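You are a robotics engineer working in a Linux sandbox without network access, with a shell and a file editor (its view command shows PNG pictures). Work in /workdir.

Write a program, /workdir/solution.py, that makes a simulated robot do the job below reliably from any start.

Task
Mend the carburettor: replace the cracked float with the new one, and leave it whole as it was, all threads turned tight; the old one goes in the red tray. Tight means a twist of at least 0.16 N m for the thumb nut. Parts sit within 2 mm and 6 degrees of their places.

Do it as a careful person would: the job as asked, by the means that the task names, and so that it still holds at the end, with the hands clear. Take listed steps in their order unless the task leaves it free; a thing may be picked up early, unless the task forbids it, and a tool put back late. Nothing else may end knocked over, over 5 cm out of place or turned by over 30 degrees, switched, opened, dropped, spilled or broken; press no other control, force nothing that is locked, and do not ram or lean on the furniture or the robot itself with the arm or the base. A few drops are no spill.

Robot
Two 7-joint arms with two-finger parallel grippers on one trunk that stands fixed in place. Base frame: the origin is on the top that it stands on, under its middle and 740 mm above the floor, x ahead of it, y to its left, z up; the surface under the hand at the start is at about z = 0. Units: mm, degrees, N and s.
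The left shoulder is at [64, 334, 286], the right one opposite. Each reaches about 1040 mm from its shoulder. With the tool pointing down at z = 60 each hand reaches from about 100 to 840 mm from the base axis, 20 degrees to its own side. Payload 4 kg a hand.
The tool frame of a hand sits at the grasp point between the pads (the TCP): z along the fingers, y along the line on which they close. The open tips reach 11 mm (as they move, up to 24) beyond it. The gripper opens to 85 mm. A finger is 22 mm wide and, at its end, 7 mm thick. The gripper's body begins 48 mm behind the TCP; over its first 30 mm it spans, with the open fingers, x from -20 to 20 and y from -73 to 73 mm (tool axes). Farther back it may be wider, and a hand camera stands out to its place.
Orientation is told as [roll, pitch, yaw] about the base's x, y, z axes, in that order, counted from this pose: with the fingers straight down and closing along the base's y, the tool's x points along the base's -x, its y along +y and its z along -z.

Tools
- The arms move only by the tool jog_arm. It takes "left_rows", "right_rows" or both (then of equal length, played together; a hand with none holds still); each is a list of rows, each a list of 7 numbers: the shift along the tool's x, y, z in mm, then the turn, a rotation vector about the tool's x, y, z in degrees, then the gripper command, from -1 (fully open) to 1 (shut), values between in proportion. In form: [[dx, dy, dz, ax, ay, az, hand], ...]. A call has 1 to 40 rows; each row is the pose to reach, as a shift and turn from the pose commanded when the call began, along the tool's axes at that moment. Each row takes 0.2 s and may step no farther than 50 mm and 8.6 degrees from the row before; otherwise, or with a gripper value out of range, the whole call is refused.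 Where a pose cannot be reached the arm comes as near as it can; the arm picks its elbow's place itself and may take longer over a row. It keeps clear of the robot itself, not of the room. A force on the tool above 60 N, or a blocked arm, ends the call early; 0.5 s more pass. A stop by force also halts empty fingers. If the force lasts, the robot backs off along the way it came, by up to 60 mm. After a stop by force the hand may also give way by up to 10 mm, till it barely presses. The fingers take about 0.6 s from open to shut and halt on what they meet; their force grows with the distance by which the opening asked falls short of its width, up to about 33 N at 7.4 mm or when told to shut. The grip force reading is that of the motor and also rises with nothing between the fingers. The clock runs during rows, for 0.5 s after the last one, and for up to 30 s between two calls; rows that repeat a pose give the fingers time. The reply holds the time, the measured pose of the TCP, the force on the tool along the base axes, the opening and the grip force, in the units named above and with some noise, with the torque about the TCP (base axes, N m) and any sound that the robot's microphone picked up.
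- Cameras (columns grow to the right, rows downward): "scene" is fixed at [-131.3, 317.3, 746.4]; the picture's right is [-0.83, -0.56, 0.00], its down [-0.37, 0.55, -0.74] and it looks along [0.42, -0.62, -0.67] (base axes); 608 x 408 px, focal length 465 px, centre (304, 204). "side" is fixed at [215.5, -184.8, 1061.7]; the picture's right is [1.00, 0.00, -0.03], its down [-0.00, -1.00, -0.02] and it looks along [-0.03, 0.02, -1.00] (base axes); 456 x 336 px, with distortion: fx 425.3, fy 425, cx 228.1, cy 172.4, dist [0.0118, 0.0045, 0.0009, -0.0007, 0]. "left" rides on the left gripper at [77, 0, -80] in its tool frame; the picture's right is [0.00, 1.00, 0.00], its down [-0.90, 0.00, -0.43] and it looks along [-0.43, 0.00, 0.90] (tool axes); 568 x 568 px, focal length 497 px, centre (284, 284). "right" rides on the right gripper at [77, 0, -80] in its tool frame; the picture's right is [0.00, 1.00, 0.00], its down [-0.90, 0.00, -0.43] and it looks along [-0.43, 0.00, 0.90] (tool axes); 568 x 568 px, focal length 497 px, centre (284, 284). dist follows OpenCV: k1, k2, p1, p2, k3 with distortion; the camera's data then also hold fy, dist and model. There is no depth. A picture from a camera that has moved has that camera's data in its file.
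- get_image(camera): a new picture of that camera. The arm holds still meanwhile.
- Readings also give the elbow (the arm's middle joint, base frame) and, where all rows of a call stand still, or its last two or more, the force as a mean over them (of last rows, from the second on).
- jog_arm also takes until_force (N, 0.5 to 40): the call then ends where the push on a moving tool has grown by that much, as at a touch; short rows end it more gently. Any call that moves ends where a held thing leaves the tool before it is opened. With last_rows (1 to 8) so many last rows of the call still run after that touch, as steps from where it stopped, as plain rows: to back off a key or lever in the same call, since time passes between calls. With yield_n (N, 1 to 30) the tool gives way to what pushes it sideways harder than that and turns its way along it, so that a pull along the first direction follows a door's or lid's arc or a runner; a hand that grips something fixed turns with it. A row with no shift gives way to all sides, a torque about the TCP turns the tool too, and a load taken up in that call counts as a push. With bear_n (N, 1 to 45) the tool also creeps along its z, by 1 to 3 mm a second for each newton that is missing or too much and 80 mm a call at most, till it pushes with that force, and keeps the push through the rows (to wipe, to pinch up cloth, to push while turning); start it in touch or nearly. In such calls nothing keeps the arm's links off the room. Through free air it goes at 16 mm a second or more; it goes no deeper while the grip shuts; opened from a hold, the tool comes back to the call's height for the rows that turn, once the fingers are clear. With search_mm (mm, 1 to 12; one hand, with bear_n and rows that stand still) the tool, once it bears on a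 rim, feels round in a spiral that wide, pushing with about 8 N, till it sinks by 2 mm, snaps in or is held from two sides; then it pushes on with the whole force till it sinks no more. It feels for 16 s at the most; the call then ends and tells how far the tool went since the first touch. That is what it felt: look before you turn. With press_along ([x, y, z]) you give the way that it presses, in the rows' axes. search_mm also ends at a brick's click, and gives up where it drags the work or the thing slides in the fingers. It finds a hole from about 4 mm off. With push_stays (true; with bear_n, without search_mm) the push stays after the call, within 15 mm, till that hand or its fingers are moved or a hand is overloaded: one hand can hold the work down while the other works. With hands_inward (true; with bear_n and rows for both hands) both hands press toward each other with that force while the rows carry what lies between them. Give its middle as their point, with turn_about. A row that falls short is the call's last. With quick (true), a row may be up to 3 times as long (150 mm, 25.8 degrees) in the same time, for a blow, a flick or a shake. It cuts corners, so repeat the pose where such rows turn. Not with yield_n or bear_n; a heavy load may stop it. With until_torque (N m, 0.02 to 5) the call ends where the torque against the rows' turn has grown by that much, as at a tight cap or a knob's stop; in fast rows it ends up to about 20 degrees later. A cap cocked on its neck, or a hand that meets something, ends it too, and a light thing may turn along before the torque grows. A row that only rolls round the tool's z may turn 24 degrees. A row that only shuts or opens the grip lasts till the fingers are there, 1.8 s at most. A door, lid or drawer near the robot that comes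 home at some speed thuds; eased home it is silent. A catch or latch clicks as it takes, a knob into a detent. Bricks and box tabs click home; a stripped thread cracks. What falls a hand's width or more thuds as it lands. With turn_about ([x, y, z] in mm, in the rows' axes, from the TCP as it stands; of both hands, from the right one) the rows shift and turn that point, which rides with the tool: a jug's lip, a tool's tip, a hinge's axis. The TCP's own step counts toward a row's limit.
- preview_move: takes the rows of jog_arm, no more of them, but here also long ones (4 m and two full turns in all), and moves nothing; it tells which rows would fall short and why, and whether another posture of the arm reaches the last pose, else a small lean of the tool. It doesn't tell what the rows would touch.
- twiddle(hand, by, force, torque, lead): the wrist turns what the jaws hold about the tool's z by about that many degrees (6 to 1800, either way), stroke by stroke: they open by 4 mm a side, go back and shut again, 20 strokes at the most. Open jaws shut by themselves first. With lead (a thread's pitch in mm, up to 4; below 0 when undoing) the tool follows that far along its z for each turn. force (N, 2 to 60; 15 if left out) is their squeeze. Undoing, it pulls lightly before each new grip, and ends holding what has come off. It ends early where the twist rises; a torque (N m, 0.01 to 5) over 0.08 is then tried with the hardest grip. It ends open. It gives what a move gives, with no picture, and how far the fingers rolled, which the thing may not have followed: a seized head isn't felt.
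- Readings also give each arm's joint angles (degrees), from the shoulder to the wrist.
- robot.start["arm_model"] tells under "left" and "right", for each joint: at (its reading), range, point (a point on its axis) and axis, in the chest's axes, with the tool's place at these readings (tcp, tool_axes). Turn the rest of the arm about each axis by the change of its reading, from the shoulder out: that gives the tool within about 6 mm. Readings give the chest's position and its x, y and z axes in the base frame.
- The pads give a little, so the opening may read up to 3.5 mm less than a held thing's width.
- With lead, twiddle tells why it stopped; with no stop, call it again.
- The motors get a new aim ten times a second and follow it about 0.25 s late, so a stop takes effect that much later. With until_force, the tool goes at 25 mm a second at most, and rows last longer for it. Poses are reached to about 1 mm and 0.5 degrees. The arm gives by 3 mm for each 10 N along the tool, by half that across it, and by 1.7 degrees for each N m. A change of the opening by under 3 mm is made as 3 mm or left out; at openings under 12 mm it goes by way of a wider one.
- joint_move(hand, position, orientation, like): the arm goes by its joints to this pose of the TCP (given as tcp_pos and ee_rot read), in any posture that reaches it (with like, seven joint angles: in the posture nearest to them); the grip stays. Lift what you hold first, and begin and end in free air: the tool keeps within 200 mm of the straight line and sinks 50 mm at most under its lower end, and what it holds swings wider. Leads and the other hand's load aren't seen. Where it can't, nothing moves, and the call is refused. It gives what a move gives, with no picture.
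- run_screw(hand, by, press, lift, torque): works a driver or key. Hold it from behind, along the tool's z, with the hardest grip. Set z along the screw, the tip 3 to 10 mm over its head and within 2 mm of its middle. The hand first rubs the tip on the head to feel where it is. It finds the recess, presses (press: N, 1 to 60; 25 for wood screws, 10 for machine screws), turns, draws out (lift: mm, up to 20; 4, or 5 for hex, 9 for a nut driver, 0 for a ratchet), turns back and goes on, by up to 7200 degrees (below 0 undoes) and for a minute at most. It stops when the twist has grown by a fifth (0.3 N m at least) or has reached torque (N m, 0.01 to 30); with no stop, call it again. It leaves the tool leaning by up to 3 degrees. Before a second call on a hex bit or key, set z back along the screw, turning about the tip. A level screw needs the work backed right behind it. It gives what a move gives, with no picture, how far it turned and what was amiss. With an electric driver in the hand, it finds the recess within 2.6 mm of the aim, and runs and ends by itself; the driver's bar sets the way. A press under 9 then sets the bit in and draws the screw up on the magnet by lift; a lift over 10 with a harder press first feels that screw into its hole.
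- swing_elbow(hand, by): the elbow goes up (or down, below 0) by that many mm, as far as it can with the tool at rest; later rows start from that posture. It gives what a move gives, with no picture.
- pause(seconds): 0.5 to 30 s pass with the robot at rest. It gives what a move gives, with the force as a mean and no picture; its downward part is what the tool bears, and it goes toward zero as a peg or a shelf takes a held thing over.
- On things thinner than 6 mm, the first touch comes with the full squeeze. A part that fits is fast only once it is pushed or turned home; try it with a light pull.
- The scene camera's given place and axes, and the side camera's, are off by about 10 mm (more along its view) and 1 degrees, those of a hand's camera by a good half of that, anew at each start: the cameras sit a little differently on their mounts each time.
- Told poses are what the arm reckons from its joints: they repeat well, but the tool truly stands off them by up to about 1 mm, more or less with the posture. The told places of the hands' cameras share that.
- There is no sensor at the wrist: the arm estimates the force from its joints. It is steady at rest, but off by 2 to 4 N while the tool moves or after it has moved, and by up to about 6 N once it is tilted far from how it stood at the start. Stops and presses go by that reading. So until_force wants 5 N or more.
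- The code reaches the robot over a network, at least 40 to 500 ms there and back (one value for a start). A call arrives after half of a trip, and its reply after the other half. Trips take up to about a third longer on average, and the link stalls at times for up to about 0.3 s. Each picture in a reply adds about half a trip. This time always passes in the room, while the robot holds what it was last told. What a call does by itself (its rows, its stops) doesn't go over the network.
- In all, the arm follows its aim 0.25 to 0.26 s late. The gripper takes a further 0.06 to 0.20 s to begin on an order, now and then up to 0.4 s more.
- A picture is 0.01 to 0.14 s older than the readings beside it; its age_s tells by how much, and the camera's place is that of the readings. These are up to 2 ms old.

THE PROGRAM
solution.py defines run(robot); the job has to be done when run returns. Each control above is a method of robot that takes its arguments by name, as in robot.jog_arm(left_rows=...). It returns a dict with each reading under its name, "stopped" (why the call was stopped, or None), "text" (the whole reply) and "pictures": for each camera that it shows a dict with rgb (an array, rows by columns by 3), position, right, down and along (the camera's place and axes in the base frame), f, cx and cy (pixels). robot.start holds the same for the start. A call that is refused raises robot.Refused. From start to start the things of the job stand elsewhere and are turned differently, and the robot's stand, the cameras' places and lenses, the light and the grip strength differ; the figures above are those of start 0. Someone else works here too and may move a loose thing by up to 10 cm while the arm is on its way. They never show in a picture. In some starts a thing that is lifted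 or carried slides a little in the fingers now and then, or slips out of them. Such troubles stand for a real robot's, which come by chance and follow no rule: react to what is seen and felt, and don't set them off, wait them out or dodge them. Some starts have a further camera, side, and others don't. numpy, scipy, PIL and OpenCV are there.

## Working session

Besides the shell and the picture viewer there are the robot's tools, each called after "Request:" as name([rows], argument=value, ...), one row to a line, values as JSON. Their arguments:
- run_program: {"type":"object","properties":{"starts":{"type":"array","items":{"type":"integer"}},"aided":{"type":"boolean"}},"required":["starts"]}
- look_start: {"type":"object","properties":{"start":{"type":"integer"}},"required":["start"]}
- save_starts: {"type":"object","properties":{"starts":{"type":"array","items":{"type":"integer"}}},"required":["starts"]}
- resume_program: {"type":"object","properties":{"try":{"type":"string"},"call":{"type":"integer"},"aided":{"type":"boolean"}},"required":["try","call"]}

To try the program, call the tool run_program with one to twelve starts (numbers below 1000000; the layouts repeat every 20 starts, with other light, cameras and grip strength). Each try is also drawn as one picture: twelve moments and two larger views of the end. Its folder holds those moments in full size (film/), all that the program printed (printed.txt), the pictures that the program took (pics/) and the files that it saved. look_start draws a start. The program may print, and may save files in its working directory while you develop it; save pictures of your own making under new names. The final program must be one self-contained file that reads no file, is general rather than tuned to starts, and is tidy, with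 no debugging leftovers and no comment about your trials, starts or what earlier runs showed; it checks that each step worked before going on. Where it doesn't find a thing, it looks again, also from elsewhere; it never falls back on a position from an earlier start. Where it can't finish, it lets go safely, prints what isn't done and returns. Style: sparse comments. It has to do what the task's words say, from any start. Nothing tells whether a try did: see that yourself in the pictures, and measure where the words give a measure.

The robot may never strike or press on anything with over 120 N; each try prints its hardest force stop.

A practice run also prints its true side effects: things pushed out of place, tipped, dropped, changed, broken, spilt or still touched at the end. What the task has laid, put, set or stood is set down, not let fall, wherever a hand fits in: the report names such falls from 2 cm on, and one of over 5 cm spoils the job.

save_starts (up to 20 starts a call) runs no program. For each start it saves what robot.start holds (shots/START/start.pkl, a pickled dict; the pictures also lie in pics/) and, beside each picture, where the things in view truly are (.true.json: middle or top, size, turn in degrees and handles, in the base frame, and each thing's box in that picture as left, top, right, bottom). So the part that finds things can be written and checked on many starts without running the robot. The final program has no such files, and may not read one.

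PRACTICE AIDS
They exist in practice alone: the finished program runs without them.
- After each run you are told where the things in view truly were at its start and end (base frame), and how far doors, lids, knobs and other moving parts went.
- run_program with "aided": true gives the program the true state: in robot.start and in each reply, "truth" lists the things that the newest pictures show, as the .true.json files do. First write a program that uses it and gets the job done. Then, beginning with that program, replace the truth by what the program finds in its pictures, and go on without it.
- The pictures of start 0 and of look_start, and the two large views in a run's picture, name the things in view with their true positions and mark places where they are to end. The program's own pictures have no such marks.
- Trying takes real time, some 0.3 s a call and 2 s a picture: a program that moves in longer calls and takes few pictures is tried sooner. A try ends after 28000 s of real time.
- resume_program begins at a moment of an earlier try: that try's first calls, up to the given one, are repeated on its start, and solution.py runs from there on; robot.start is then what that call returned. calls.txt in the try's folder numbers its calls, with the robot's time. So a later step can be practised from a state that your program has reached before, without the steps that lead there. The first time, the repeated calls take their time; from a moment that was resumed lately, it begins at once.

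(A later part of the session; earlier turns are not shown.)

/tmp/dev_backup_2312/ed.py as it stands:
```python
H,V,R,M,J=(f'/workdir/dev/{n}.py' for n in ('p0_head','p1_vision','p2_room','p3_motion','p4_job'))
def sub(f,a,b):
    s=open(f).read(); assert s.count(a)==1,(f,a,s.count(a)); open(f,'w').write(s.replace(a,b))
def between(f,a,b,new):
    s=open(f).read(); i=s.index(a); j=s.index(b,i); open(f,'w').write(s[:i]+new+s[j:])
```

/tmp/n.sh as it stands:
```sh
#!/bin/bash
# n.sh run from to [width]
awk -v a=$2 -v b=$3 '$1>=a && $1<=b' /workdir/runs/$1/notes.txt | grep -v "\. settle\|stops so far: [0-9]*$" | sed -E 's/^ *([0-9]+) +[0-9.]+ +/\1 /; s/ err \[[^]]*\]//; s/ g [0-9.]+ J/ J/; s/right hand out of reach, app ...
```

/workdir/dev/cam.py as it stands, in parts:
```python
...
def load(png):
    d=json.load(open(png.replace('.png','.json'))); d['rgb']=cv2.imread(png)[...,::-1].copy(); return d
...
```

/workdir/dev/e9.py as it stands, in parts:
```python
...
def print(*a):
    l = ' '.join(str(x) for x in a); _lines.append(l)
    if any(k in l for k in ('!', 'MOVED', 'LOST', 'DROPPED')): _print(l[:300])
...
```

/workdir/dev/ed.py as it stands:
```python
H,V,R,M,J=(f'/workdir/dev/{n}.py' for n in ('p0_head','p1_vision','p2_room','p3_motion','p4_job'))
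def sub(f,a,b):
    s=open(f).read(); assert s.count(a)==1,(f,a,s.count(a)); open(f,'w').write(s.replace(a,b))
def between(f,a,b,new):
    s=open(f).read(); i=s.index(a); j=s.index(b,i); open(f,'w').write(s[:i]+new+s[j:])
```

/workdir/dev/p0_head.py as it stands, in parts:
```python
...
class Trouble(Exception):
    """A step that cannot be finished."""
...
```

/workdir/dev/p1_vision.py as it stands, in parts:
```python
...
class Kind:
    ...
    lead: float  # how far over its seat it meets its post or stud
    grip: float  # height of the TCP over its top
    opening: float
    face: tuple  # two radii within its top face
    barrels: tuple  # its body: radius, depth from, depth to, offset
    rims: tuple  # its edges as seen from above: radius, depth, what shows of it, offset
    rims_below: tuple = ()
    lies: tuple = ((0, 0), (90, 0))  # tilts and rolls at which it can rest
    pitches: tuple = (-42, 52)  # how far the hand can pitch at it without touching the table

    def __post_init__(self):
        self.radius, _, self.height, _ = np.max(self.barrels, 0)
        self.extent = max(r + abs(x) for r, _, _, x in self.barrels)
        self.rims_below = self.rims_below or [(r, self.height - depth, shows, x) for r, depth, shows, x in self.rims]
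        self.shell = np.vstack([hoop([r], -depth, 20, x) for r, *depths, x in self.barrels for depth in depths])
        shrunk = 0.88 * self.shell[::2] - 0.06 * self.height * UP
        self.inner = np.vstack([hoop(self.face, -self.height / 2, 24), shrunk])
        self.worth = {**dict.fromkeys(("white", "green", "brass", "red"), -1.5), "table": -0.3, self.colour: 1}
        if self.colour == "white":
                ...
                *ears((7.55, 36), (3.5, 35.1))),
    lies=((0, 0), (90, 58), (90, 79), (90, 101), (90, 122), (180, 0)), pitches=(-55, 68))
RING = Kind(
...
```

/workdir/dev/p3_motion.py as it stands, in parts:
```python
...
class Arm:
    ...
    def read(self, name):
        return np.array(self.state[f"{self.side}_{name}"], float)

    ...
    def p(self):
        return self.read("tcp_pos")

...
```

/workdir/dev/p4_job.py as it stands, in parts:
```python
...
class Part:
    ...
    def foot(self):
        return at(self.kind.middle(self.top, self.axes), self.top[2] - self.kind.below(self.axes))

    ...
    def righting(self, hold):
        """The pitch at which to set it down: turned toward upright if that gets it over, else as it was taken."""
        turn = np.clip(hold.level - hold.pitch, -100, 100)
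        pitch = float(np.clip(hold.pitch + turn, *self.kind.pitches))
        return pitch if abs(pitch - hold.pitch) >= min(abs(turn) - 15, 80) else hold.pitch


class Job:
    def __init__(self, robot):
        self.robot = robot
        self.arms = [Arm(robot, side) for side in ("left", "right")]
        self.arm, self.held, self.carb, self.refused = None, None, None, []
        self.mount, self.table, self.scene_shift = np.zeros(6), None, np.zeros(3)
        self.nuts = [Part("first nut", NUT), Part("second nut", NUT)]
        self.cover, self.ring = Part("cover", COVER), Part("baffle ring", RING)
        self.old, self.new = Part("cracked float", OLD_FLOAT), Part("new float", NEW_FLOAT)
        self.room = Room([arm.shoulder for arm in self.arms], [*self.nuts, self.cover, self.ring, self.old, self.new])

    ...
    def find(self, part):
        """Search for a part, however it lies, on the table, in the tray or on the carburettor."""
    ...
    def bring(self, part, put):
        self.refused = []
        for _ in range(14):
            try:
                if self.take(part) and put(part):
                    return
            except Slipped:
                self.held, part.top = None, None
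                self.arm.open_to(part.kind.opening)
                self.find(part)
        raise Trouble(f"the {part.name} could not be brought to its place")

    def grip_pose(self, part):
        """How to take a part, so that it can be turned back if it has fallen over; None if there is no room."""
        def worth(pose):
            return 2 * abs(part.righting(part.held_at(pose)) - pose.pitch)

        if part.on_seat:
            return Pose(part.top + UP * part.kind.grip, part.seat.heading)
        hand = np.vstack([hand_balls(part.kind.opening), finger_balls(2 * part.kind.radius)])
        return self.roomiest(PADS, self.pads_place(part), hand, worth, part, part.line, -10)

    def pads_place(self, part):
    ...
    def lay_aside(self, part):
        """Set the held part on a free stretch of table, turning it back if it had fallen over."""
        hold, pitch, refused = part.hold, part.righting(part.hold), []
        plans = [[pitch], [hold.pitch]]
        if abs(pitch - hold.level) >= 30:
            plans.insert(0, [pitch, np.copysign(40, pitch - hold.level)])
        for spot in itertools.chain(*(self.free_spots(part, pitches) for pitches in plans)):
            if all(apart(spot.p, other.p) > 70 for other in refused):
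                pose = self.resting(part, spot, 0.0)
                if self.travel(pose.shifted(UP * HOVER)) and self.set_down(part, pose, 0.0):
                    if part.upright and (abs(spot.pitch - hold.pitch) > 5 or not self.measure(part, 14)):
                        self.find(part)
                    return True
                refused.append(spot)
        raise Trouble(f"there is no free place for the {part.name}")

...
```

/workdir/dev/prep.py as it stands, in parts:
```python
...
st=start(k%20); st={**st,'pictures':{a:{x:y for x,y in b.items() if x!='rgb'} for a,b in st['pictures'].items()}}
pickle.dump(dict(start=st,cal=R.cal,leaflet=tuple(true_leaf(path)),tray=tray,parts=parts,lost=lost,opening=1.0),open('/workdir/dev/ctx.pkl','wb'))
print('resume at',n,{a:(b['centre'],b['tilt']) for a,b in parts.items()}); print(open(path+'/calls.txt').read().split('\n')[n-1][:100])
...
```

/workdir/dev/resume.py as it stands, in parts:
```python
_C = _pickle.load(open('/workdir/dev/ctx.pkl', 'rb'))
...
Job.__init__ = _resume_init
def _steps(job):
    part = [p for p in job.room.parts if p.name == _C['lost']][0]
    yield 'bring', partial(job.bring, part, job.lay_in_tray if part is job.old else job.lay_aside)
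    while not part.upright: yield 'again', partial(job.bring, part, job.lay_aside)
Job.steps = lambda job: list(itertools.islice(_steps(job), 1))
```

Request:
run_program(starts=[112,113,116,117,118,119,130,131,134,135], aided=true)

```text
start 112: the program ran to its end; ended at 1105 s after 590 calls; force stops 0; side effects: none; picture: runs/036_start112/film.png
truly, at the start (base frame, mm): new float middle [236.0, -34.0, 9.0], turned 54.0 degrees; float chamber cover middle [320.0, -100.0, 104.0], turned -90.0 degrees; thumb nut middle [320.0, -62.0, 127.0], turned -90.0 degrees; thumb nut middle [320.0, -138.0, 127.0], turned -90.0 degrees; red tray top [326.0, -327.0, 4.0], turned -97.0 degrees; leaflet middle [574.0, -198.0, 133.0], turned -74.0 degrees; red tray middle [326.0, -327.0, 14.0], turned -97.0 degrees
truly, at the end (base frame, mm): new float middle [320.0, -100.0, 93.0], turned 26.0 degrees; baffle ring middle [432.0, -187.0, 14.0], turned 20.0 degrees; float chamber cover middle [321.0, -56.0, 105.0], turned -138.0 degrees; thumb nut middle [321.0, 29.0, 7.0], turned -6.0 degrees; thumb nut middle [169.0, -75.0, 7.0], turned -11.0 degrees; cracked float middle [323.0, -332.0, 13.0], turned -165.0 degrees; red tray top [326.0, -327.0, 4.0], turned -97.0 degrees; leaflet middle [574.0, -198.0, 133.0], turned -74.0 degrees
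108 213.5 INJECT drop first nut [321.1, 18.3, 181.7]
116 229.1 < find first nut -> None top [320.4 13.3 14. ] tilt 0 line None true [320.0, 13.0, 7.0] yaw -8.0 tilt 0
357 598.0 INJECT drop cover [320.6, -99.9, 188.3]
Stopped: the cover is not to be found. Not done: fit the cover; fit the first nut; fit the second nut; tighten the first nut; tighten the second nut
calls 588 t 1105.5 cpu 189

start 113: the program ran to its end; ended at 1891 s after 833 calls; force stops 0; side effects: none; picture: runs/036_start113/film.png
truly, at the start (base frame, mm): new float middle [601.0, 18.0, 9.0], turned 151.0 degrees; float chamber cover middle [450.0, 20.0, 104.0], turned 0.0 degrees; thumb nut middle [412.0, 20.0, 127.0], turned 0.0 degrees; thumb nut middle [488.0, 20.0, 127.0], turned 0.0 degrees; red tray top [738.0, -78.0, 4.0], turned 16.0 degrees; leaflet middle [395.0, 334.0, 133.0], turned -4.0 degrees
truly, at the end (base frame, mm): new float middle [450.0, 20.0, 93.0], turned 73.0 degrees; baffle ring middle [450.0, 20.0, 110.0], turned 64.0 degrees; float chamber cover middle [260.0, -62.0, 20.0], turned -30.0 degrees; thumb nut middle [441.0, -106.0, 7.0], turned 31.0 degrees; thumb nut middle [485.0, 135.0, 7.0], turned 52.0 degrees; cracked float middle [733.0, -75.0, 13.0], turned -106.0 degrees; red tray top [736.0, -74.0, 4.0], turned 14.0 degrees; leaflet middle [395.0, 340.0, 133.0], turned -3.0 degrees
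224 467.5 INJECT drop cover [426.4, 33.0, 193.5]
239 506.6 < find cover -> None top [415. 213.4 36. ] tilt 0 line 166.68653158805654 true [414.0, 213.0, 21.0] yaw -14.0 tilt 175
258 565.5 < find cover -> None top [411.2 191. 4. ] tilt 180 line -15.360943419119781 true [411.0, 190.0, 20.0] yaw -16.0 tilt 180
258 565.5 < dislodge cover True -> None
282 624.7 INJECT drop baffle ring [544.8, 103.9, 173.7]
296 655.0 < find baffle ring -> None top [510.5 144.7 9. ] tilt 0 line None true [510.0, 145.0, 5.0] yaw 65.0 tilt 0
327 701.3 INJECT drop cracked float [718.6, -66.6, 175.8]
384 822.8 < find cracked float -> None top [ 807.5 -380.3 40.8] tilt 13 line 170.52683409397216 true [811.0, -386.0, 9.0] yaw -72.0 tilt 0
395 851.3 < find cracked float -> None top [ 806.6 -380.7 43.1] tilt 14 line 159.76573732649797 true [811.0, -386.0, 9.0] yaw -72.0 tilt 0
Stopped: the cover could not be brought to its place. Not done: fit the cover; fit the first nut; fit the second nut; tighten the first nut; tighten the second nut
calls 829 t 1891.3 cpu 163

start 116: the program ran to its end; ended at 1440 s after 733 calls; force stops 0; side effects: none; picture: runs/036_start116/film.png
truly, at the start (base frame, mm): new float middle [251.0, 92.0, 9.0], turned -137.0 degrees; float chamber cover middle [270.0, -50.0, 104.0], turned -90.0 degrees; thumb nut middle [270.0, -12.0, 127.0], turned -90.0 degrees; thumb nut middle [270.0, -88.0, 127.0], turned -90.0 degrees; red tray top [252.0, -328.0, 4.0], turned -63.0 degrees; red tray middle [252.0, -328.0, 14.0], turned -63.0 degrees; leaflet middle [579.0, -113.0, 133.0], turned -75.0 degrees
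truly, at the end (base frame, mm): new float middle [269.0, -50.0, 93.0], turned 153.0 degrees; float chamber cover middle [270.0, -49.0, 104.0], turned -89.0 degrees; thumb nut middle [270.0, -12.0, 127.0], turned 35.0 degrees; thumb nut middle [270.0, -88.0, 127.0], turned 99.0 degrees; cracked float middle [248.0, -320.0, 13.0], turned -36.0 degrees; red tray top [252.0, -328.0, 4.0], turned -63.0 degrees; leaflet middle [579.0, -113.0, 133.0], turned -75.0 degrees; red tray middle [252.0, -328.0, 14.0], turned -63.0 degrees
251 519.8 INJECT drop cracked float [264.2, -302.4, 175.9]
262 547.1 < find cracked float -> None top [ 279.1 -322.7 22.7] tilt 0 line None true [280.0, -323.0, 13.0] yaw 85.0 tilt 0
291 598.3 INJECT drop cracked float [362.4, -29.9, 87.5]
302 621.5 < find cracked float -> None top [363.4 -10.1 25.9] tilt 37 line -144.2635194534892 true [368.0, -6.0, 19.0] yaw 120.0 tilt 37
308 634.3 < find cracked float -> None top [363.6 -10.1 26. ] tilt 37 line -144.2650311670381 true [368.0, -6.0, 19.0] yaw 120.0 tilt 37
321 662.1 < find cracked float -> None top [340. 80.9 18. ] tilt 0 line None true [340.0, 81.0, 9.0] yaw 137.0 tilt 0
360 724.8 INJECT drop new float [267.3, 5.0, 180.4]
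368 740.9 < find new float -> None top [260. 99.1 18. ] tilt 0 line None true [260.0, 100.0, 9.0] yaw 128.0 tilt 180
428 822.3 INJECT drop cover [378.2, -164.7, 187.7]
The float is replaced and both nuts are tight.
calls 729 t 1440.3 cpu 38

start 117: the program ran to its end; ended at 1258 s after 668 calls; force stops 0; side effects: none; picture: runs/036_start117/film.png
truly, at the start (base frame, mm): new float middle [253.0, 32.0, 9.0], turned -66.0 degrees; float chamber cover middle [270.0, -100.0, 104.0], turned -90.0 degrees; thumb nut middle [270.0, -62.0, 127.0], turned -90.0 degrees; thumb nut middle [270.0, -138.0, 127.0], turned -90.0 degrees; red tray top [246.0, -250.0, 4.0], turned -99.0 degrees; leaflet middle [582.0, -55.0, 133.0], turned -87.0 degrees
truly, at the end (base frame, mm): new float middle [270.0, -100.0, 93.0], turned -23.0 degrees; float chamber cover middle [270.0, -99.0, 104.0], turned -90.0 degrees; thumb nut middle [270.0, -62.0, 127.0], turned 58.0 degrees; thumb nut middle [270.0, -138.0, 127.0], turned -22.0 degrees; cracked float middle [243.0, -246.0, 13.0], turned 11.0 degrees; red tray top [246.0, -250.0, 4.0], turned -99.0 degrees; red tray middle [246.0, -250.0, 14.0], turned -99.0 degrees; leaflet middle [584.0, -54.0, 133.0], turned -86.0 degrees
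196 415.7 INJECT drop second nut [337.2, -123.3, 181.8]
204 432.7 < find second nut -> None top [ 491.3 -232.2 11.2] tilt 90 line 28.666437793657156 true [485.0, -235.0, 11.0] yaw 117.0 tilt 90
207 436.5 < find second nut -> None top [ 491.6 -232.4 11.2] tilt 90 line 25.54850439059565 true [485.0, -235.0, 11.0] yaw 117.0 tilt 90
250 512.8 INJECT drop baffle ring [185.2, -0.1, 138.9]
258 529.3 < find baffle ring -> None top [190.3 -2.4 9. ] tilt 0 line None true [190.0, -3.0, 5.0] yaw -110.0 tilt 0
289 572.9 INJECT drop cracked float [271.2, -123.2, 176.2]
300 594.2 < find cracked float -> None top [270.2 -99.8 102. ] tilt 0 line None true [270.0, -100.0, 93.0] yaw -74.0 tilt 0
411 756.0 INJECT drop first nut [344.4, -47.8, 176.3]
419 772.7 < find first nut -> None top [355.5 -44.4 14. ] tilt 0 line None true [356.0, -45.0, 7.0] yaw -26.0 tilt 0
The float is replaced and both nuts are tight.
calls 664 t 1258.4 cpu 17

start 118: the program ran to its end; ended at 1040 s after 614 calls; force stops 0; side effects: none; picture: runs/036_start118/film.png
truly, at the start (base frame, mm): new float middle [416.0, 7.0, 9.0], turned -109.0 degrees; float chamber cover middle [370.0, -150.0, 104.0], turned -90.0 degrees; thumb nut middle [370.0, -112.0, 127.0], turned -90.0 degrees; thumb nut middle [370.0, -188.0, 127.0], turned -90.0 degrees; red tray top [346.0, -368.0, 4.0], turned -101.0 degrees; red tray middle [346.0, -368.0, 14.0], turned -101.0 degrees; leaflet middle [674.0, -108.0, 133.0], turned -71.0 degrees
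truly, at the end (base frame, mm): new float middle [369.0, -150.0, 93.0], turned -62.0 degrees; float chamber cover middle [370.0, -150.0, 104.0], turned -90.0 degrees; thumb nut middle [370.0, -112.0, 127.0], turned 59.0 degrees; thumb nut middle [370.0, -188.0, 127.0], turned 33.0 degrees; cracked float middle [343.0, -365.0, 13.0], turned 89.0 degrees; red tray top [346.0, -368.0, 4.0], turned -101.0 degrees; red tray middle [346.0, -368.0, 14.0], turned -101.0 degrees; leaflet middle [674.0, -108.0, 133.0], turned -71.0 degrees
251 464.2 INJECT drop cracked float [347.1, -365.4, 84.8]
259 479.1 < find cracked float -> None top [ 342.6 -371.9 22.4] tilt 0 line None true [341.0, -371.0, 13.0] yaw 148.0 tilt 0
322 562.5 < find baffle ring -> None top [ 506.3 -339.8 9. ] tilt 0 line None true [505.0, -339.0, 5.0] yaw -169.0 tilt 0
The float is replaced and both nuts are tight.
calls 613 t 1040.1 cpu 14

start 119: the program ran to its end; ended at 1123 s after 603 calls; force stops 0; side effects: none; picture: runs/036_start119/film.png
truly, at the start (base frame, mm): new float middle [378.0, -20.0, 9.0], turned 159.0 degrees; float chamber cover middle [550.0, 20.0, 104.0], turned 0.0 degrees; thumb nut middle [512.0, 20.0, 127.0], turned 0.0 degrees; thumb nut middle [588.0, 20.0, 127.0], turned 0.0 degrees; red tray top [702.0, -48.0, 4.0], turned -2.0 degrees; leaflet middle [452.0, 224.0, 133.0], turned -14.0 degrees; red tray middle [702.0, -48.0, 14.0], turned -2.0 degrees
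truly, at the end (base frame, mm): new float middle [550.0, 21.0, 93.0], turned 115.0 degrees; float chamber cover middle [550.0, 20.0, 104.0], turned 0.0 degrees; thumb nut middle [512.0, 20.0, 127.0], turned -11.0 degrees; thumb nut middle [588.0, 20.0, 127.0], turned -143.0 degrees; cracked float middle [705.0, -54.0, 13.0], turned 68.0 degrees; red tray top [702.0, -48.0, 4.0], turned -2.0 degrees; leaflet middle [452.0, 224.0, 133.0], turned -14.0 degrees; red tray middle [702.0, -48.0, 14.0], turned -2.0 degrees
204 435.7 ! jog_arm stopped in row 25 (right hand): the held thing left the tool; the commanded pose is now the measured one
211 448.7 < find second nut -> None top [424.9 44. 14. ] tilt 0 line None true [425.0, 44.0, 7.0] yaw 58.0 tilt 0
The float is replaced and both nuts are tight.
calls 603 t 1123.3 cpu 12

start 130: the program ran to its end; ended at 1466 s after 725 calls; force stops 0; side effects: none; picture: runs/036_start130/film.png
truly, at the start (base frame, mm): new float middle [188.0, -110.0, 9.0], turned 112.0 degrees; float chamber cover middle [320.0, -150.0, 104.0], turned -90.0 degrees; thumb nut middle [320.0, -112.0, 127.0], turned -90.0 degrees; thumb nut middle [320.0, -188.0, 127.0], turned -90.0 degrees; red tray top [291.0, -430.0, 4.0], turned -114.0 degrees; leaflet middle [610.0, -99.0, 133.0], turned -77.0 degrees; red tray middle [291.0, -430.0, 14.0], turned -114.0 degrees
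truly, at the end (base frame, mm): new float middle [320.0, -150.0, 93.0], turned 8.0 degrees; float chamber cover middle [320.0, -150.0, 104.0], turned -90.0 degrees; thumb nut middle [320.0, -112.0, 127.0], turned 50.0 degrees; thumb nut middle [320.0, -188.0, 127.0], turned 43.0 degrees; cracked float middle [291.0, -432.0, 13.0], turned 178.0 degrees; red tray top [291.0, -430.0, 4.0], turned -114.0 degrees; leaflet middle [610.0, -99.0, 133.0], turned -77.0 degrees; red tray middle [291.0, -430.0, 14.0], turned -114.0 degrees
210 442.8 INJECT drop cover [358.5, -202.9, 192.9]
218 457.5 < find cover -> None top [ 431.9 -249.2 36. ] tilt 0 line 43.00978671731836 true [433.0, -248.0, 20.0] yaw -138.0 tilt 0
358 681.0 INJECT drop cover [395.0, -284.4, 180.7]
372 715.3 < find cover -> None top [ 388.3 -226.2 39.9] tilt 9 line -35.740822490165804 true [386.0, -224.0, 24.0] yaw -164.0 tilt 9
375 725.0 < find cover -> None top [ 390.7 -226.1 46.2] tilt 9 line -55.79620972659624 true [386.0, -224.0, 24.0] yaw -164.0 tilt 9
383 746.3 . shut kind -> False at [ 388.6 -222.5 41.3] err [-0.4 1.2 -2.8] tw -74 w 85.3 F [ 1.2 -1.9 1.4] g 0.0 J [ 21 32 4 125 -6 23 -68]
383 746.3 < take cover -> False
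389 762.8 < find cover -> None top [ 388. -254.4 33.9] tilt 90 line -146.27019406320767 true [400.0, -242.0, 28.0] yaw 125.0 tilt 90
402 791.1 ! jog_arm stopped in row 3 (right hand): the held thing left the tool; the commanded pose is now the measured one
The float is replaced and both nuts are tight.
calls 723 t 1466.3 cpu 66

start 131: the program ran to its end; ended at 1413 s after 723 calls; force stops 0; side effects: none; picture: runs/036_start131/film.png
truly, at the start (base frame, mm): new float middle [715.0, 145.0, 9.0], turned 83.0 degrees; float chamber cover middle [550.0, -20.0, 104.0], turned 180.0 degrees; thumb nut middle [588.0, -20.0, 127.0], turned 180.0 degrees; thumb nut middle [512.0, -20.0, 127.0], turned 180.0 degrees; red tray top [300.0, -113.0, 4.0], turned 161.0 degrees; leaflet middle [647.0, -285.0, 133.0], turned -175.0 degrees; red tray middle [300.0, -113.0, 14.0], turned 161.0 degrees
truly, at the end (base frame, mm): new float middle [551.0, -20.0, 93.0], turned 99.0 degrees; float chamber cover middle [550.0, -21.0, 104.0], turned -180.0 degrees; thumb nut middle [588.0, -20.0, 127.0], turned 165.0 degrees; thumb nut middle [512.0, -20.0, 127.0], turned -78.0 degrees; cracked float middle [301.0, -108.0, 13.0], turned 134.0 degrees; red tray top [300.0, -113.0, 4.0], turned 161.0 degrees; leaflet middle [647.0, -285.0, 133.0], turned -175.0 degrees; red tray middle [300.0, -113.0, 14.0], turned 161.0 degrees
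123 254.9 INJECT drop first nut [645.7, 4.9, 182.5]
139 298.2 < find first nut -> None top [626.1 18.9 11.2] tilt 90 line 136.98791034571076 true [631.0, 14.0, 12.0] yaw -133.0 tilt 90
145 313.3 < find first nut -> None top [626.2 19.1 11.2] tilt 90 line 136.67379551932007 true [631.0, 14.0, 12.0] yaw -133.0 tilt 90
161 354.6 < find first nut -> None top [624.8 17.1 11.2] tilt 90 line 137.987140391347 true [630.0, 13.0, 11.0] yaw -133.0 tilt 90
161 354.6 < dislodge first nut True -> None
177 395.6 < find first nut -> None top [615.6 61.7 11.2] tilt 90 line 168.25222512471709 true [623.0, 60.0, 12.0] yaw 79.0 tilt 90
177 395.6 < dislodge first nut False -> None
262 577.4 INJECT drop second nut [664.9, 15.3, 154.5]
270 602.8 < find second nut -> None top [665. 14.3 14. ] tilt 0 line None true [665.0, 14.0, 7.0] yaw -140.0 tilt 0
The float is replaced and both nuts are tight.
calls 719 t 1412.8 cpu 27

start 134: the program ran to its end; ended at 1529 s after 619 calls; force stops 0; side effects: ca bowl on the floor; picture: runs/036_start134/film.png
truly, at the start (base frame, mm): new float middle [774.0, -14.0, 9.0], turned 38.0 degrees; float chamber cover middle [500.0, 30.0, 104.0], turned 180.0 degrees; thumb nut middle [538.0, 30.0, 127.0], turned 180.0 degrees; thumb nut middle [462.0, 30.0, 127.0], turned 180.0 degrees; red tray top [347.0, -54.0, 4.0], turned -157.0 degrees; leaflet middle [462.0, -303.0, 133.0], turned 173.0 degrees; red tray middle [347.0, -54.0, 14.0], turned -157.0 degrees
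truly, at the end (base frame, mm): new float middle [774.0, -14.0, 9.0], turned 38.0 degrees; baffle ring middle [500.0, 30.0, 110.0], turned 180.0 degrees; float chamber cover middle [-220.0, 1986.0, -720.0], turned 157.0 degrees; thumb nut middle [620.0, 43.0, 7.0], turned -128.0 degrees; thumb nut middle [499.0, -90.0, 7.0], turned -136.0 degrees; cracked float middle [500.0, 30.0, 93.0], turned 180.0 degrees; red tray top [347.0, -54.0, 4.0], turned -157.0 degrees; leaflet middle [462.0, -303.0, 133.0], turned 173.0 degrees; red tray middle [347.0, -54.0, 14.0], turned -157.0 degrees
191 374.2 INJECT drop second nut [499.3, -90.3, 181.8]
199 396.5 < find second nut -> None top [500.5 -85.4 14. ] tilt 0 line None true [500.0, -86.0, 7.0] yaw -150.0 tilt 0
230 437.5 INJECT drop cover [490.5, 108.0, 194.3]
231 441.1 ! jog_arm heard: thud
305 649.0 < find cover -> None top [ 68.7 484.5 27.7] tilt 90 line -125.94518716203343 true [-220.0, 1986.0, -720.0] yaw 157.0 tilt 180
316 686.5 < find cover -> None top [ 49.1 508.6 27.5] tilt 90 line -130.51075104953935 true [-220.0, 1986.0, -720.0] yaw 157.0 tilt 180
329 728.6 < find cover -> None top [ 90.9 534. 27.8] tilt 90 line 47.080925069633636 true [-220.0, 1986.0, -720.0] yaw 157.0 tilt 180
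329 728.6 < dislodge cover True -> None
Stopped: the cover is not to be found. Not done: take off the cover; take off the baffle ring; put the cracked float in the tray; fit the new float; fit the baffle ring; fit the cover; fit the first nut; fit the second nut; tighten the first nut; tighten the second nut
calls 617 t 1528.5 cpu 371

start 135: the program ran to its end; ended at 1183 s after 685 calls; force stops 0; side effects: none; picture: runs/036_start135/film.png
truly, at the start (base frame, mm): new float middle [327.0, 95.0, 9.0], turned -63.0 degrees; float chamber cover middle [270.0, -150.0, 104.0], turned -90.0 degrees; thumb nut middle [270.0, -112.0, 127.0], turned -90.0 degrees; thumb nut middle [270.0, -188.0, 127.0], turned -90.0 degrees; red tray top [364.0, -368.0, 4.0], turned -79.0 degrees; leaflet middle [567.0, -157.0, 133.0], turned -93.0 degrees; red tray middle [364.0, -368.0, 14.0], turned -79.0 degrees
truly, at the end (base frame, mm): new float middle [269.0, -150.0, 93.0], turned 22.0 degrees; float chamber cover middle [271.0, -150.0, 104.0], turned -90.0 degrees; thumb nut middle [270.0, -112.0, 127.0], turned 50.0 degrees; thumb nut middle [270.0, -188.0, 127.0], turned -149.0 degrees; cracked float middle [363.0, -362.0, 13.0], turned 173.0 degrees; red tray top [364.0, -368.0, 4.0], turned -79.0 degrees; red tray middle [364.0, -368.0, 14.0], turned -79.0 degrees; leaflet middle [570.0, -158.0, 133.0], turned -94.0 degrees
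285 511.0 INJECT drop new float [311.3, -49.2, 178.8]
293 526.0 < find new float -> None top [312.5 -25.6 18. ] tilt 0 line None true [312.0, -26.0, 9.0] yaw -48.0 tilt 0
329 575.4 INJECT drop baffle ring [379.8, -207.7, 157.7]
337 591.3 < find baffle ring -> None top [ 374.5 -210.1 9. ] tilt 0 line None true [374.0, -211.0, 5.0] yaw 18.0 tilt 180
371 636.7 INJECT drop cover [154.4, -45.8, 187.7]
379 649.7 < find cover -> None top [224.8 -14.8 36. ] tilt 0 line 142.88464910014918 true [224.0, -15.0, 20.0] yaw -37.0 tilt 0
522 890.0 INJECT drop second nut [270.0, -187.2, 176.6]
530 910.5 < find second nut -> None top [ 459. -139.3 14.5] tilt 47 line 155.08103494308514 true [463.0, -142.0, 10.0] yaw 56.0 tilt 47
533 913.8 < find second nut -> None top [ 459.2 -139.5 14.4] tilt 47 line 155.79806778800673 true [463.0, -142.0, 10.0] yaw 56.0 tilt 47
The float is replaced and both nuts are tight.
calls 681 t 1182.8 cpu 17
```

```bash
cd /workdir && /tmp/n.sh 036_start113 395 640 190 | grep -v "\. travel.*True\|recognise" | sed -E 's/ F \[[^]]*\]//; s/ J \[[^]]*\]//' | awk 'NR<=6 || /cover/ || /!/ || /feel.*False/' | head -70
```

```text
395 < find cracked float -> None top [806.6 -380.7 43.1] tilt 14 line 159.76573732649797 true [811.0, -386.0, 9.0] yaw -72.0 tilt 0
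395 > dislodge cracked float True
398 . feel 43.4 6 -> True at [801.6 -365. 43.5] tw -61 w 0.0
401 > find cracked float
409 < find cracked float -> None top [810.2 -385.3 18. ] tilt 0 line None true [811.0, -386.0, 9.0] yaw -72.0 tilt 0
409 < dislodge cracked float True -> None 
423 . feel 22.5 6 -> False at [548. -83.3 28.8] tw -89 w 43.6
467 . feel 26.1 6 -> False at [733.4 -75.1 31.5] tw 60 w 43.6
519 > bring cover f
519 > take cover
521 > find cover
530 < find cover -> None top [330.7 81.1 4. ] tilt 180 line -1.2683490330368528 true [330.0, 82.0, 20.0] yaw -2.0 tilt 180
537 < take cover -> True 
537 > fit cover
537 > lay_aside cover
540 . feel 47.9 6 -> False at [306.3 -46.7 53. ] tw 47 w 55.6
542 . set_down cover P[306.7 -46.6 53.9] h96 l68 p68 0.0 -> True 
542 < lay_aside cover -> True 
542 < fit cover -> False 
542 > take cover
542 > find cover
557 < find cover -> None top [330.6 4.1 4. ] tilt 180 line -47.48920451258327 true [330.0, 5.0, 20.0] yaw 132.0 tilt 180
562 < take cover -> True 
562 > fit cover
562 > lay_aside cover
566 . feel 51.6 6 -> False at [303.9 -15. 56.4] tw 43 w 55.6
568 . set_down cover P[303.5 -15.3 57.6] h96 l55 p-55 0.0 -> True 
568 < lay_aside cover -> True 
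568 < fit cover -> False 
568 > take cover
568 > find cover
577 < find cover -> None top [271.6 -55.7 4. ] tilt 180 line -27.123701336755346 true [271.0, -55.0, 20.0] yaw 152.0 tilt 180
581 < take cover -> True 
581 > fit cover
581 > lay_aside cover
584 . feel 51.6 6 -> False at [303.3 -15.1 58.3] tw 43 w 55.6
586 . set_down cover P[303.5 -15.3 57.6] h96 l55 p-55 0.0 -> True 
586 < lay_aside cover -> True 
586 < fit cover -> False 
586 > take cover
586 > find cover
598 < find cover -> None top [272.1 -61.2 4. ] tilt 180 line -16.54900641857624 true [272.0, -60.0, 20.0] yaw -17.0 tilt 180
602 < take cover -> True 
602 > fit cover
602 > lay_aside cover
605 . feel 51.8 6 -> False at [303.7 -15.3 58.8] tw 43 w 55.6
607 . set_down cover P[303.5 -15.3 57.8] h96 l55 p-55 0.0 -> True 
607 < lay_aside cover -> True 
607 < fit cover -> False 
607 > take cover
607 > find cover
616 < find cover -> None top [248.5 -66.7 4. ] tilt 180 line -10.545948998334591 true [248.0, -66.0, 20.0] yaw 169.0 tilt 180
624 < take cover -> True 
624 > fit cover
624 > lay_aside cover
627 . feel 52.1 6 -> False at [304.1 -15.8 59.1] tw 43 w 55.6
629 . set_down cover P[303.5 -15.3 58.1] h96 l55 p-55 0.0 -> True 
629 < lay_aside cover -> True 
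629 < fit cover -> False 
629 > take cover
629 > find cover
```

View /workdir/runs/036_start112/film.png

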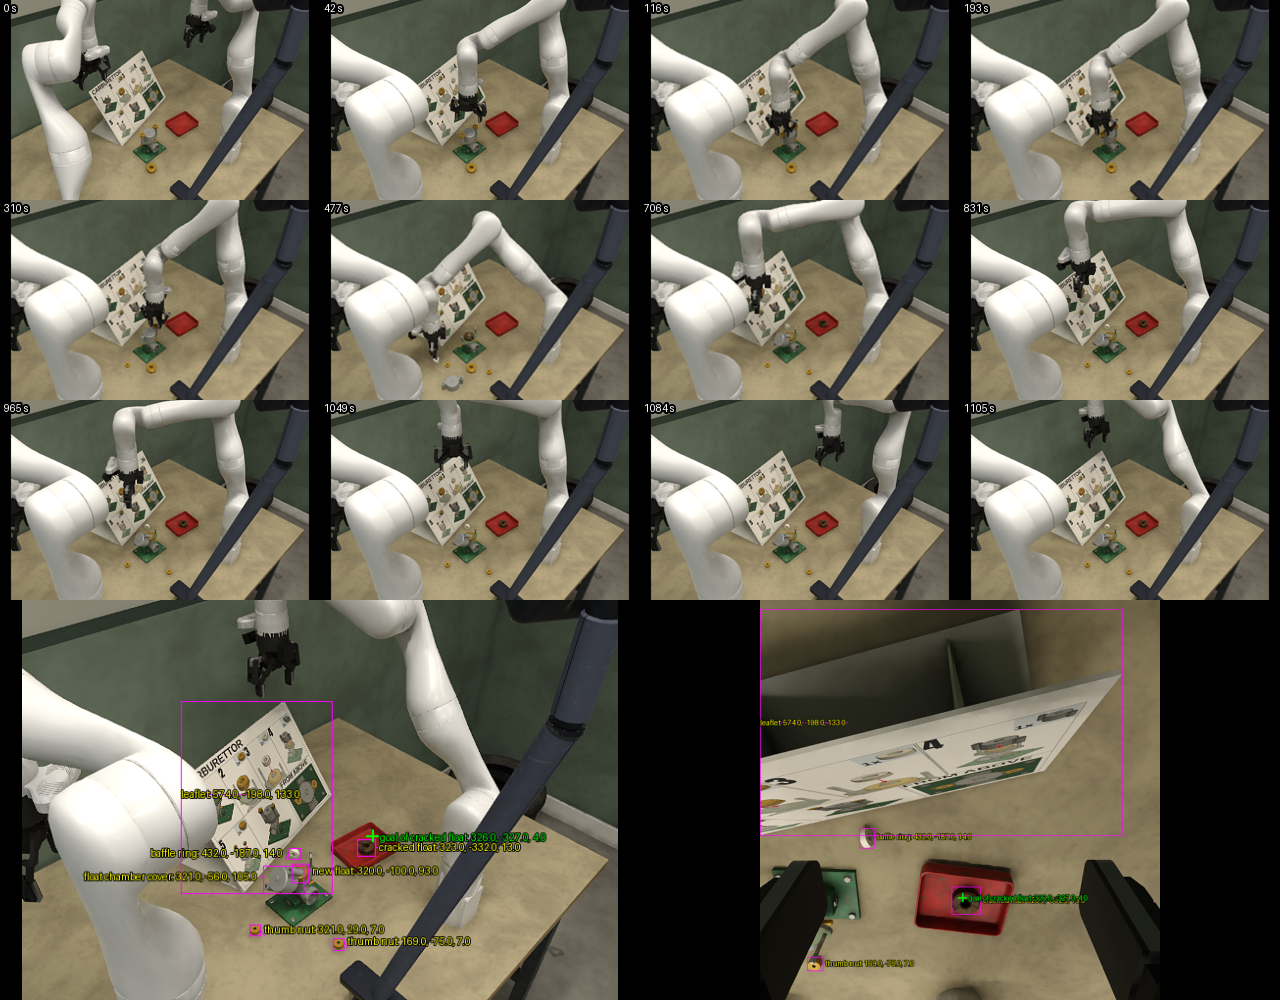

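```bash
cd /workdir && python - <<'E'
import pickle, numpy as np
d=pickle.load(open('/workdir/runs/036_start113/log.pkl','rb'))
last=None
for e in d['log'][258:272]+d['log'][530:545]+d['log'][557:571]:
    o=e['out']
    if e['call']!='jog_arm': continue
    c=[(t.get('centre'),t.get('yaw'),t.get('tilt')) for t in o.get('truth') or [] if 'cover' in t['name'] and 'centre' in t]
    print(e['n'],e['tag'][-28:],o['right_tcp_pos'],o['right_ee_rot'],o['right_width'],c)
E
/tmp/n.sh 036_start113 530 830 190 | grep "travel\|find cover ->\|set_down" | grep -v " l0 p0 \|True at.*w 8[45].*" | cut -c1-110 | sed -n '1,200p' | grep -v travel | tail -32 | cut -c1-120;  /tmp/n.sh 036_start112 357 600 190 | grep "recognise" | sort -t s -k3 | awk '{print}' | sed -E 's/.*recognise //' | sort -k9 | awk '{s=$NF; sub("s","",s); if (s+0>0.3) print}' | head -20
```

```text
259 /bring/take/travel [390.8, 186.6, 309.6] [0.2, -0.2, -143.8] 85.1 [([411.0, 190.0, 20.0], -16.0, 180)]
260 /bring/take/travel [421.6, 188.0, 85.9] [0.0, -35.0, 164.4] 85.1 [([411.0, 190.0, 20.0], -16.0, 180)]
261 /bring/take [421.6, 187.9, 84.7] [0.1, -34.8, 164.4] 85.1 [([411.0, 190.0, 20.0], -16.0, 180)]
262 /bring/take [421.8, 187.7, 39.9] [0.1, -34.8, 164.4] 85.1 [([411.0, 190.0, 20.0], -16.0, 180)]
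263 /bring/take [421.2, 189.1, 41.0] [0.1, -34.8, 164.4] 85.1 [([411.0, 190.0, 20.0], -16.0, 180)]
264 /bring/take [421.1, 188.2, 40.6] [0.1, -34.8, 164.4] 85.1 [([411.0, 190.0, 20.0], -16.0, 180)]
265 /bring/take [421.1, 188.2, 40.4] [0.1, -34.8, 164.4] 55.6 [([412.0, 191.0, 20.0], -16.0, 180)]
266 /bring/lay_aside/travel [293.0, -1.1, 100.3] [0.1, 64.9, -78.8] 55.6 [([289.0, 20.0, 94.0], -74.0, 80)]
267 /bring/lay_aside/travel [292.9, -1.2, 100.0] [0.1, 64.7, -78.9] 55.6 [([289.0, 20.0, 94.0], -74.0, 80)]
268 /bring/lay_aside/set_down [292.7, -0.5, 54.8] [0.2, 64.7, -78.7] 55.6 [([288.0, 21.0, 48.0], -73.0, 82)]
269 /bring/lay_aside/set_down [292.2, -0.9, 54.7] [0.7, 65.0, -78.3] 55.6 [([288.0, 21.0, 48.0], -75.0, 82)]
270 /bring/lay_aside/set_down [292.2, -0.9, 54.6] [0.6, 65.0, -78.3] 85.1 [([330.0, 83.0, 21.0], -4.0, 175)]
271 /bring/lay_aside/set_down [292.2, -1.1, 100.7] [0.5, 64.8, -78.4] 85.1 [([330.0, 82.0, 20.0], -2.0, 180)]
272 /bring/take [292.7, -1.6, 100.0] [0.3, 64.8, -78.6] 40.3 [([330.0, 82.0, 20.0], -2.0, 180)]
531 /bring/take/travel [321.0, 81.2, 85.6] [0.0, -29.7, -1.1] 84.8 [([330.0, 82.0, 20.0], -2.0, 180)]
532 /bring/take [321.2, 81.3, 86.4] [0.1, -29.6, -1.1] 84.8 [([330.0, 82.0, 20.0], -2.0, 180)]
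533 /bring/take [320.9, 81.6, 41.0] [-0.1, -30.1, -1.1] 84.8 [([330.0, 82.0, 20.0], -2.0, 180)]
534 /bring/take [322.0, 80.9, 40.6] [0.0, -30.1, -1.1] 84.8 [([330.0, 82.0, 20.0], -2.0, 180)]
535 /bring/take [322.2, 82.1, 41.0] [0.0, -30.1, -1.1] 84.8 [([330.0, 82.0, 20.0], -2.0, 180)]
536 /bring/take [321.9, 81.1, 40.9] [0.0, -30.1, -1.1] 84.8 [([330.0, 82.0, 20.0], -2.0, 180)]
537 /bring/take [321.7, 80.9, 41.0] [0.0, -30.1, -1.1] 55.6 [([330.0, 81.0, 20.0], -2.0, 179)]
538 /bring/fit/lay_aside/travel [306.7, -47.4, 98.9] [0.0, 67.9, -84.1] 55.6 [([305.0, -26.0, 93.0], 105.0, 82)]
539 bring/fit/lay_aside/set_down [306.6, -46.5, 53.2] [0.1, 67.9, -84.0] 55.6 [([304.0, -25.0, 48.0], 107.0, 83)]
540 bring/fit/lay_aside/set_down [306.3, -46.7, 53.0] [0.0, 67.9, -84.0] 55.6 [([304.0, -25.0, 48.0], 109.0, 84)]
541 bring/fit/lay_aside/set_down [306.3, -46.8, 53.0] [0.0, 67.9, -84.1] 85.1 [([330.0, 2.0, 24.0], 131.0, 165)]
542 bring/fit/lay_aside/set_down [306.2, -47.0, 99.6] [0.0, 67.8, -84.0] 85.1 [([330.0, 5.0, 20.0], 132.0, 179)]
543 /bring/take/find/travel [367.5, 50.1, 310.2] [-0.1, -0.1, -128.8] 85.1 [([330.0, 5.0, 20.0], 132.0, 180)]
544 /bring/take/find [367.4, 50.1, 310.3] [-0.1, -0.1, -128.8] 85.1 [([330.0, 5.0, 20.0], 132.0, 180)]
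558 /bring/take/travel [322.3, 12.6, 84.6] [0.1, 45.1, 132.8] 85.1 [([330.0, 5.0, 20.0], 132.0, 180)]
559 /bring/take [322.2, 12.7, 85.1] [0.1, 44.9, 132.8] 85.1 [([330.0, 5.0, 20.0], 132.0, 180)]
560 /bring/take [321.7, 12.7, 39.8] [0.1, 44.9, 132.9] 85.1 [([330.0, 5.0, 20.0], 132.0, 180)]
561 /bring/take [322.0, 13.5, 40.0] [0.1, 44.9, 132.8] 85.1 [([330.0, 5.0, 20.0], 132.0, 180)]
562 /bring/take [321.9, 13.5, 40.0] [0.1, 44.9, 132.8] 55.6 [([330.0, 5.0, 20.0], 132.0, 180)]
563 /bring/fit/lay_aside/travel [304.0, -15.5, 103.7] [-0.2, -27.6, -84.2] 55.6 [([306.0, -31.0, 87.0], -86.0, 107)]
564 /bring/fit/lay_aside/travel [303.6, -15.3, 103.2] [-0.4, -55.0, -83.8] 55.6 [([306.0, -37.0, 95.0], 99.0, 80)]
565 bring/fit/lay_aside/set_down [303.7, -15.4, 56.4] [-0.4, -55.0, -83.8] 55.6 [([306.0, -38.0, 48.0], 99.0, 80)]
566 bring/fit/lay_aside/set_down [303.9, -15.0, 56.4] [-0.4, -55.0, -83.8] 55.6 [([306.0, -37.0, 48.0], 99.0, 80)]
567 bring/fit/lay_aside/set_down [303.9, -15.0, 56.3] [-0.4, -55.0, -83.8] 85.1 [([265.0, -69.0, 25.0], 153.0, 157)]
568 bring/fit/lay_aside/set_down [303.9, -15.3, 102.9] [-0.3, -54.8, -83.8] 85.1 [([271.0, -55.0, 20.0], 152.0, 179)]
569 /bring/take/find/travel [370.2, 42.8, 308.8] [-0.1, 0.1, -129.5] 85.1 [([271.0, -55.0, 20.0], 152.0, 180)]
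570 /bring/take/find [370.1, 42.7, 308.9] [-0.1, 0.1, -129.5] 85.1 [([271.0, -55.0, 20.0], 152.0, 180)]
530 < find cover -> None top [330.7 81.1 4. ] tilt 180 line -1.2683490330368528 true [330.0, 82.0, 20.0] yaw -
542 . set_down cover P[306.7 -46.6 53.9] h96 l68 p68 0.0 -> True 
557 < find cover -> None top [330.6 4.1 4. ] tilt 180 line -47.48920451258327 true [330.0, 5.0, 20.0] yaw 132.
568 . set_down cover P[303.5 -15.3 57.6] h96 l55 p-55 0.0 -> True 
577 < find cover -> None top [271.6 -55.7 4. ] tilt 180 line -27.123701336755346 true [271.0, -55.0, 20.0] yaw
586 . set_down cover P[303.5 -15.3 57.6] h96 l55 p-55 0.0 -> True 
598 < find cover -> None top [272.1 -61.2 4. ] tilt 180 line -16.54900641857624 true [272.0, -60.0, 20.0] yaw 
607 . set_down cover P[303.5 -15.3 57.8] h96 l55 p-55 0.0 -> True 
616 < find cover -> None top [248.5 -66.7 4. ] tilt 180 line -10.545948998334591 true [248.0, -66.0, 20.0] yaw
629 . set_down cover P[303.5 -15.3 58.1] h96 l55 p-55 0.0 -> True 
641 < find cover -> None top [266.1 -54.1 4. ] tilt 180 line -22.278287096162742 true [266.0, -53.0, 20.0] yaw
654 . set_down cover P[303.5 -15.3 57.4] h96 l55 p-55 0.0 -> True 
663 < find cover -> None top [246.3 -97.9 4. ] tilt 180 line -11.393570335641988 true [246.0, -97.0, 20.0] yaw
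672 . set_down cover P[303.5 -15.3 57.7] h96 l55 p-55 0.0 -> True 
684 < find cover -> None top [273.3 -30.8 28. ] tilt 90 line 73.26713921653581 true [263.0, -47.0, 28.0] yaw -
698 . set_down cover P[303.5 -15.4 28.8] h96 l55 p-55 0.0 -> True 
701 < find cover -> None top [313. -27.4 4. ] tilt 180 line -17.025255300831997 true [313.0, -26.0, 20.0] yaw 
704 < find cover -> None top [313.1 -27.4 4. ] tilt 180 line -17.009620677019686 true [313.0, -26.0, 20.0] yaw
717 . set_down cover P[306.7 -46.6 54.6] h96 l68 p68 0.0 -> True 
726 < find cover -> None top [342.9 -2. 4. ] tilt 180 line -21.3505229728863 true [342.0, -1.0, 20.0] yaw -22.
740 . set_down cover P[303.5 -15.3 57.1] h96 l55 p-55 0.0 -> True 
749 < find cover -> None top [260.7 -75.6 4. ] tilt 180 line -11.791591074108544 true [260.0, -75.0, 20.0] yaw
762 . set_down cover P[303.5 -15.3 58.3] h96 l55 p-55 0.0 -> True 
771 < find cover -> None top [264.3 -59.6 4. ] tilt 180 line -26.57806325956242 true [264.0, -59.0, 20.0] yaw 
784 . set_down cover P[303.5 -15.3 56.7] h96 l55 p-55 0.0 -> True 
793 < find cover -> None top [272.8 -50.1 4. ] tilt 180 line -28.455703051043816 true [272.0, -49.0, 20.0] yaw
806 . set_down cover P[303.5 -15.3 56.9] h96 l55 p-55 0.0 -> True 
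815 < find cover -> None top [243.3 -73.6 4. ] tilt 180 line -2.7969853916991205 true [243.0, -73.0, 20.0] yaw
828 . set_down cover P[303.5 -15.3 58. ] h96 l55 p-55 0.0 -> True 
[319.5 -59.5 84. ] F[311.1 -73.3 146.7] t45 s0.31
[340. -54.7 102. ] F[332.9 -74.7 176.3] t64 s0.32
[317.8 -58.9 84. ] F[312.5 -70.5 138.7] t63 s0.33
[276.9 -77. 0. ] F[283.8 -77.2 27.9] t90 s0.34
[313.5 -68.2 0. ] F[309. -32.2 76.1] t60 s0.34
[282. -66.5 0. ] F[297.3 -33.5 27.7] t90 s0.36
[306.5 -71.8 0. ] F[308.2 -35.3 70.5] t65 s0.36
[306.5 -71.8 0. ] F[283.4 -73.1 27.8] t90 s0.37
[332.8 -56.9 102. ] F[333.3 -41.6 141.7] t8 s0.37
[340. -54.7 102. ] F[344.5 -34.2 154.9] t60 s0.39
[299.5 -56. 0. ] F[285.9 -30.7 27.9] t90 s0.40
[340.8 -69.9 84. ] F[339.9 -41.8 147.8] t43 s0.40
[299.5 -56. 0. ] F[314.6 -66.3 66.6] t16 s0.43
[318.8 -53.9 102. ] F[339.1 -35.6 159.6] t46 s0.43
[290.8 -87.5 0. ] F[311.2 -61.6 56.7] t30 s0.45
[282. -66.5 0. ] F[315.5 -65.8 61.1] t24 s0.46
[313.5 -68.2 0. ] F[307.4 -67.1 54.6] t23 s0.46
[317.8 -58.9 84. ] F[334.2 -38.8 144.1] t45 s0.46
[278.5 -116.7 0. ] F[300.8 -91.2 36. ] t0 s0.35
[317.8 -53.9 102. ] F[328.2 -36.3 138. ] t0 s0.37
```

```bash
cd /workdir && python - <<'E'
exec(open('/workdir/dev/ed.py').read())
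sub(V,'''    pitches: tuple = (-42, 52)  # how far the hand can pitch at it without touching the table
''','''    pitches: tuple = (-42, 52)  # how far the hand can pitch at it without touching the table
    flip: float = 80.0  # the least turn that gets it off its head
''')
sub(V,'pitches=(-55, 68))','pitches=(-55, 68), flip=120.0)')
between(J,'        turn = np.clip(hold.level - hold.pitch, -100, 100)','\n\nclass Job','''        kind, tilt = self.kind, hold.level - hold.pitch
        pitch = float(np.clip(hold.pitch + np.clip(tilt, -kind.flip - 20, kind.flip + 20), *kind.pitches))
        return pitch if abs(pitch - hold.pitch) >= min(abs(tilt) - 15, kind.flip) else hold.pitch
''')
sub(J,'''        if abs(pitch - hold.level) >= 30:
            plans.insert(0, [pitch, np.copysign(40, pitch - hold.level)])
''','''        if abs(pitch - hold.level) >= 30 and abs(pitch - hold.pitch) < 120:
            plans = [[pitch, regrip] for regrip in sorted(part.kind.pitches, reverse=pitch > hold.level)] + plans
''')
sub(J,'''                self.find(part)
        raise Trouble(f"the {part.name} could not be brought to its place")
''','''                self.find(part)
                if part is self.cover and put == self.fit:
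                    self.restore_ring()
        raise Trouble(f"the {part.name} could not be brought to its place")

    def restore_ring(self):
        """Fit the ring again if the falling cover has knocked it off."""
        if self.cover.foot[2] > 40:
            self.bring(self.cover, self.lay_aside)
        self.find(self.ring)
        if not self.ring.on_seat:
            self.bring(self.ring, self.fit)
''')
open('/workdir/dev/resume.py','a').write('''
def _steps(job):
    part = [p for p in job.room.parts if p.name == _C['lost']][0]
    yield 'bring', partial(job.bring, part, job.lay_in_tray if part is job.old else job.fit if _C.get('fit') else job.lay_aside)
''')
sub('/workdir/dev/prep.py',"opening=1.0)","opening=1.0,fit=len(sys.argv)>4)")
E
sed -i 's/reverse=pitch > hold.level/reverse=bool(pitch > hold.level)/' dev/p4_job.py; python dev/prep.py 036_start113 521 cover fit
```

```text
1625 solution.py
resume at 521 {'first nut': ([441.0, -106.0, 7.0], 0), 'second nut': ([485.0, 135.0, 7.0], 0), 'new float': ([450.0, 20.0, 93.0], 0), 'cover': ([330.0, 82.0, 20.0], 180), 'baffle ring': ([450.0, 20.0, 110.0], 0), 'cracked float': ([733.0, -75.0, 13.0], 0)}
521 1086.2 s jog_arm
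```

Request:
resume_program(try="runs/036_start113", call=521, aided=true)

```text
start 113: the program ran to its end; ended at 1257 s after 78 calls; force stops 0; side effects: none; picture: runs/037_start113/film.png
truly, at the start (base frame, mm): new float middle [601.0, 18.0, 9.0], turned 151.0 degrees; float chamber cover middle [450.0, 20.0, 104.0], turned 0.0 degrees; thumb nut middle [412.0, 20.0, 127.0], turned 0.0 degrees; thumb nut middle [488.0, 20.0, 127.0], turned 0.0 degrees; red tray top [738.0, -78.0, 4.0], turned 16.0 degrees; leaflet middle [395.0, 334.0, 133.0], turned -4.0 degrees
truly, at the end (base frame, mm): new float middle [450.0, 20.0, 93.0], turned 73.0 degrees; float chamber cover middle [449.0, 20.0, 104.0], turned 0.0 degrees; thumb nut middle [441.0, -106.0, 7.0], turned 31.0 degrees; thumb nut middle [485.0, 135.0, 7.0], turned 52.0 degrees; cracked float middle [733.0, -75.0, 13.0], turned -106.0 degrees; red tray top [736.0, -74.0, 4.0], turned 14.0 degrees; leaflet middle [395.0, 340.0, 133.0], turned -3.0 degrees; red tray middle [736.0, -74.0, 14.0], turned 14.0 degrees
8 1100.7 < find cover -> None top [330.9 81.1 4. ] tilt 180 line 178.75044147288457 true [330.0, 82.0, 20.0] yaw -2.0 tilt 180
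21 1135.2 < find cover -> None top [304.9 -31.1 3.7] tilt 180 line -84.29445387843771 true [305.0, -30.0, 20.0] yaw -85.0 tilt 180
40 1185.0 < find cover -> None top [326.1 13.6 36. ] tilt 0 line 92.76295859257426 true [326.0, 15.0, 20.0] yaw 92.0 tilt 0
The float is replaced and both nuts are tight.
calls 78 t 1256.4 cpu 14
```

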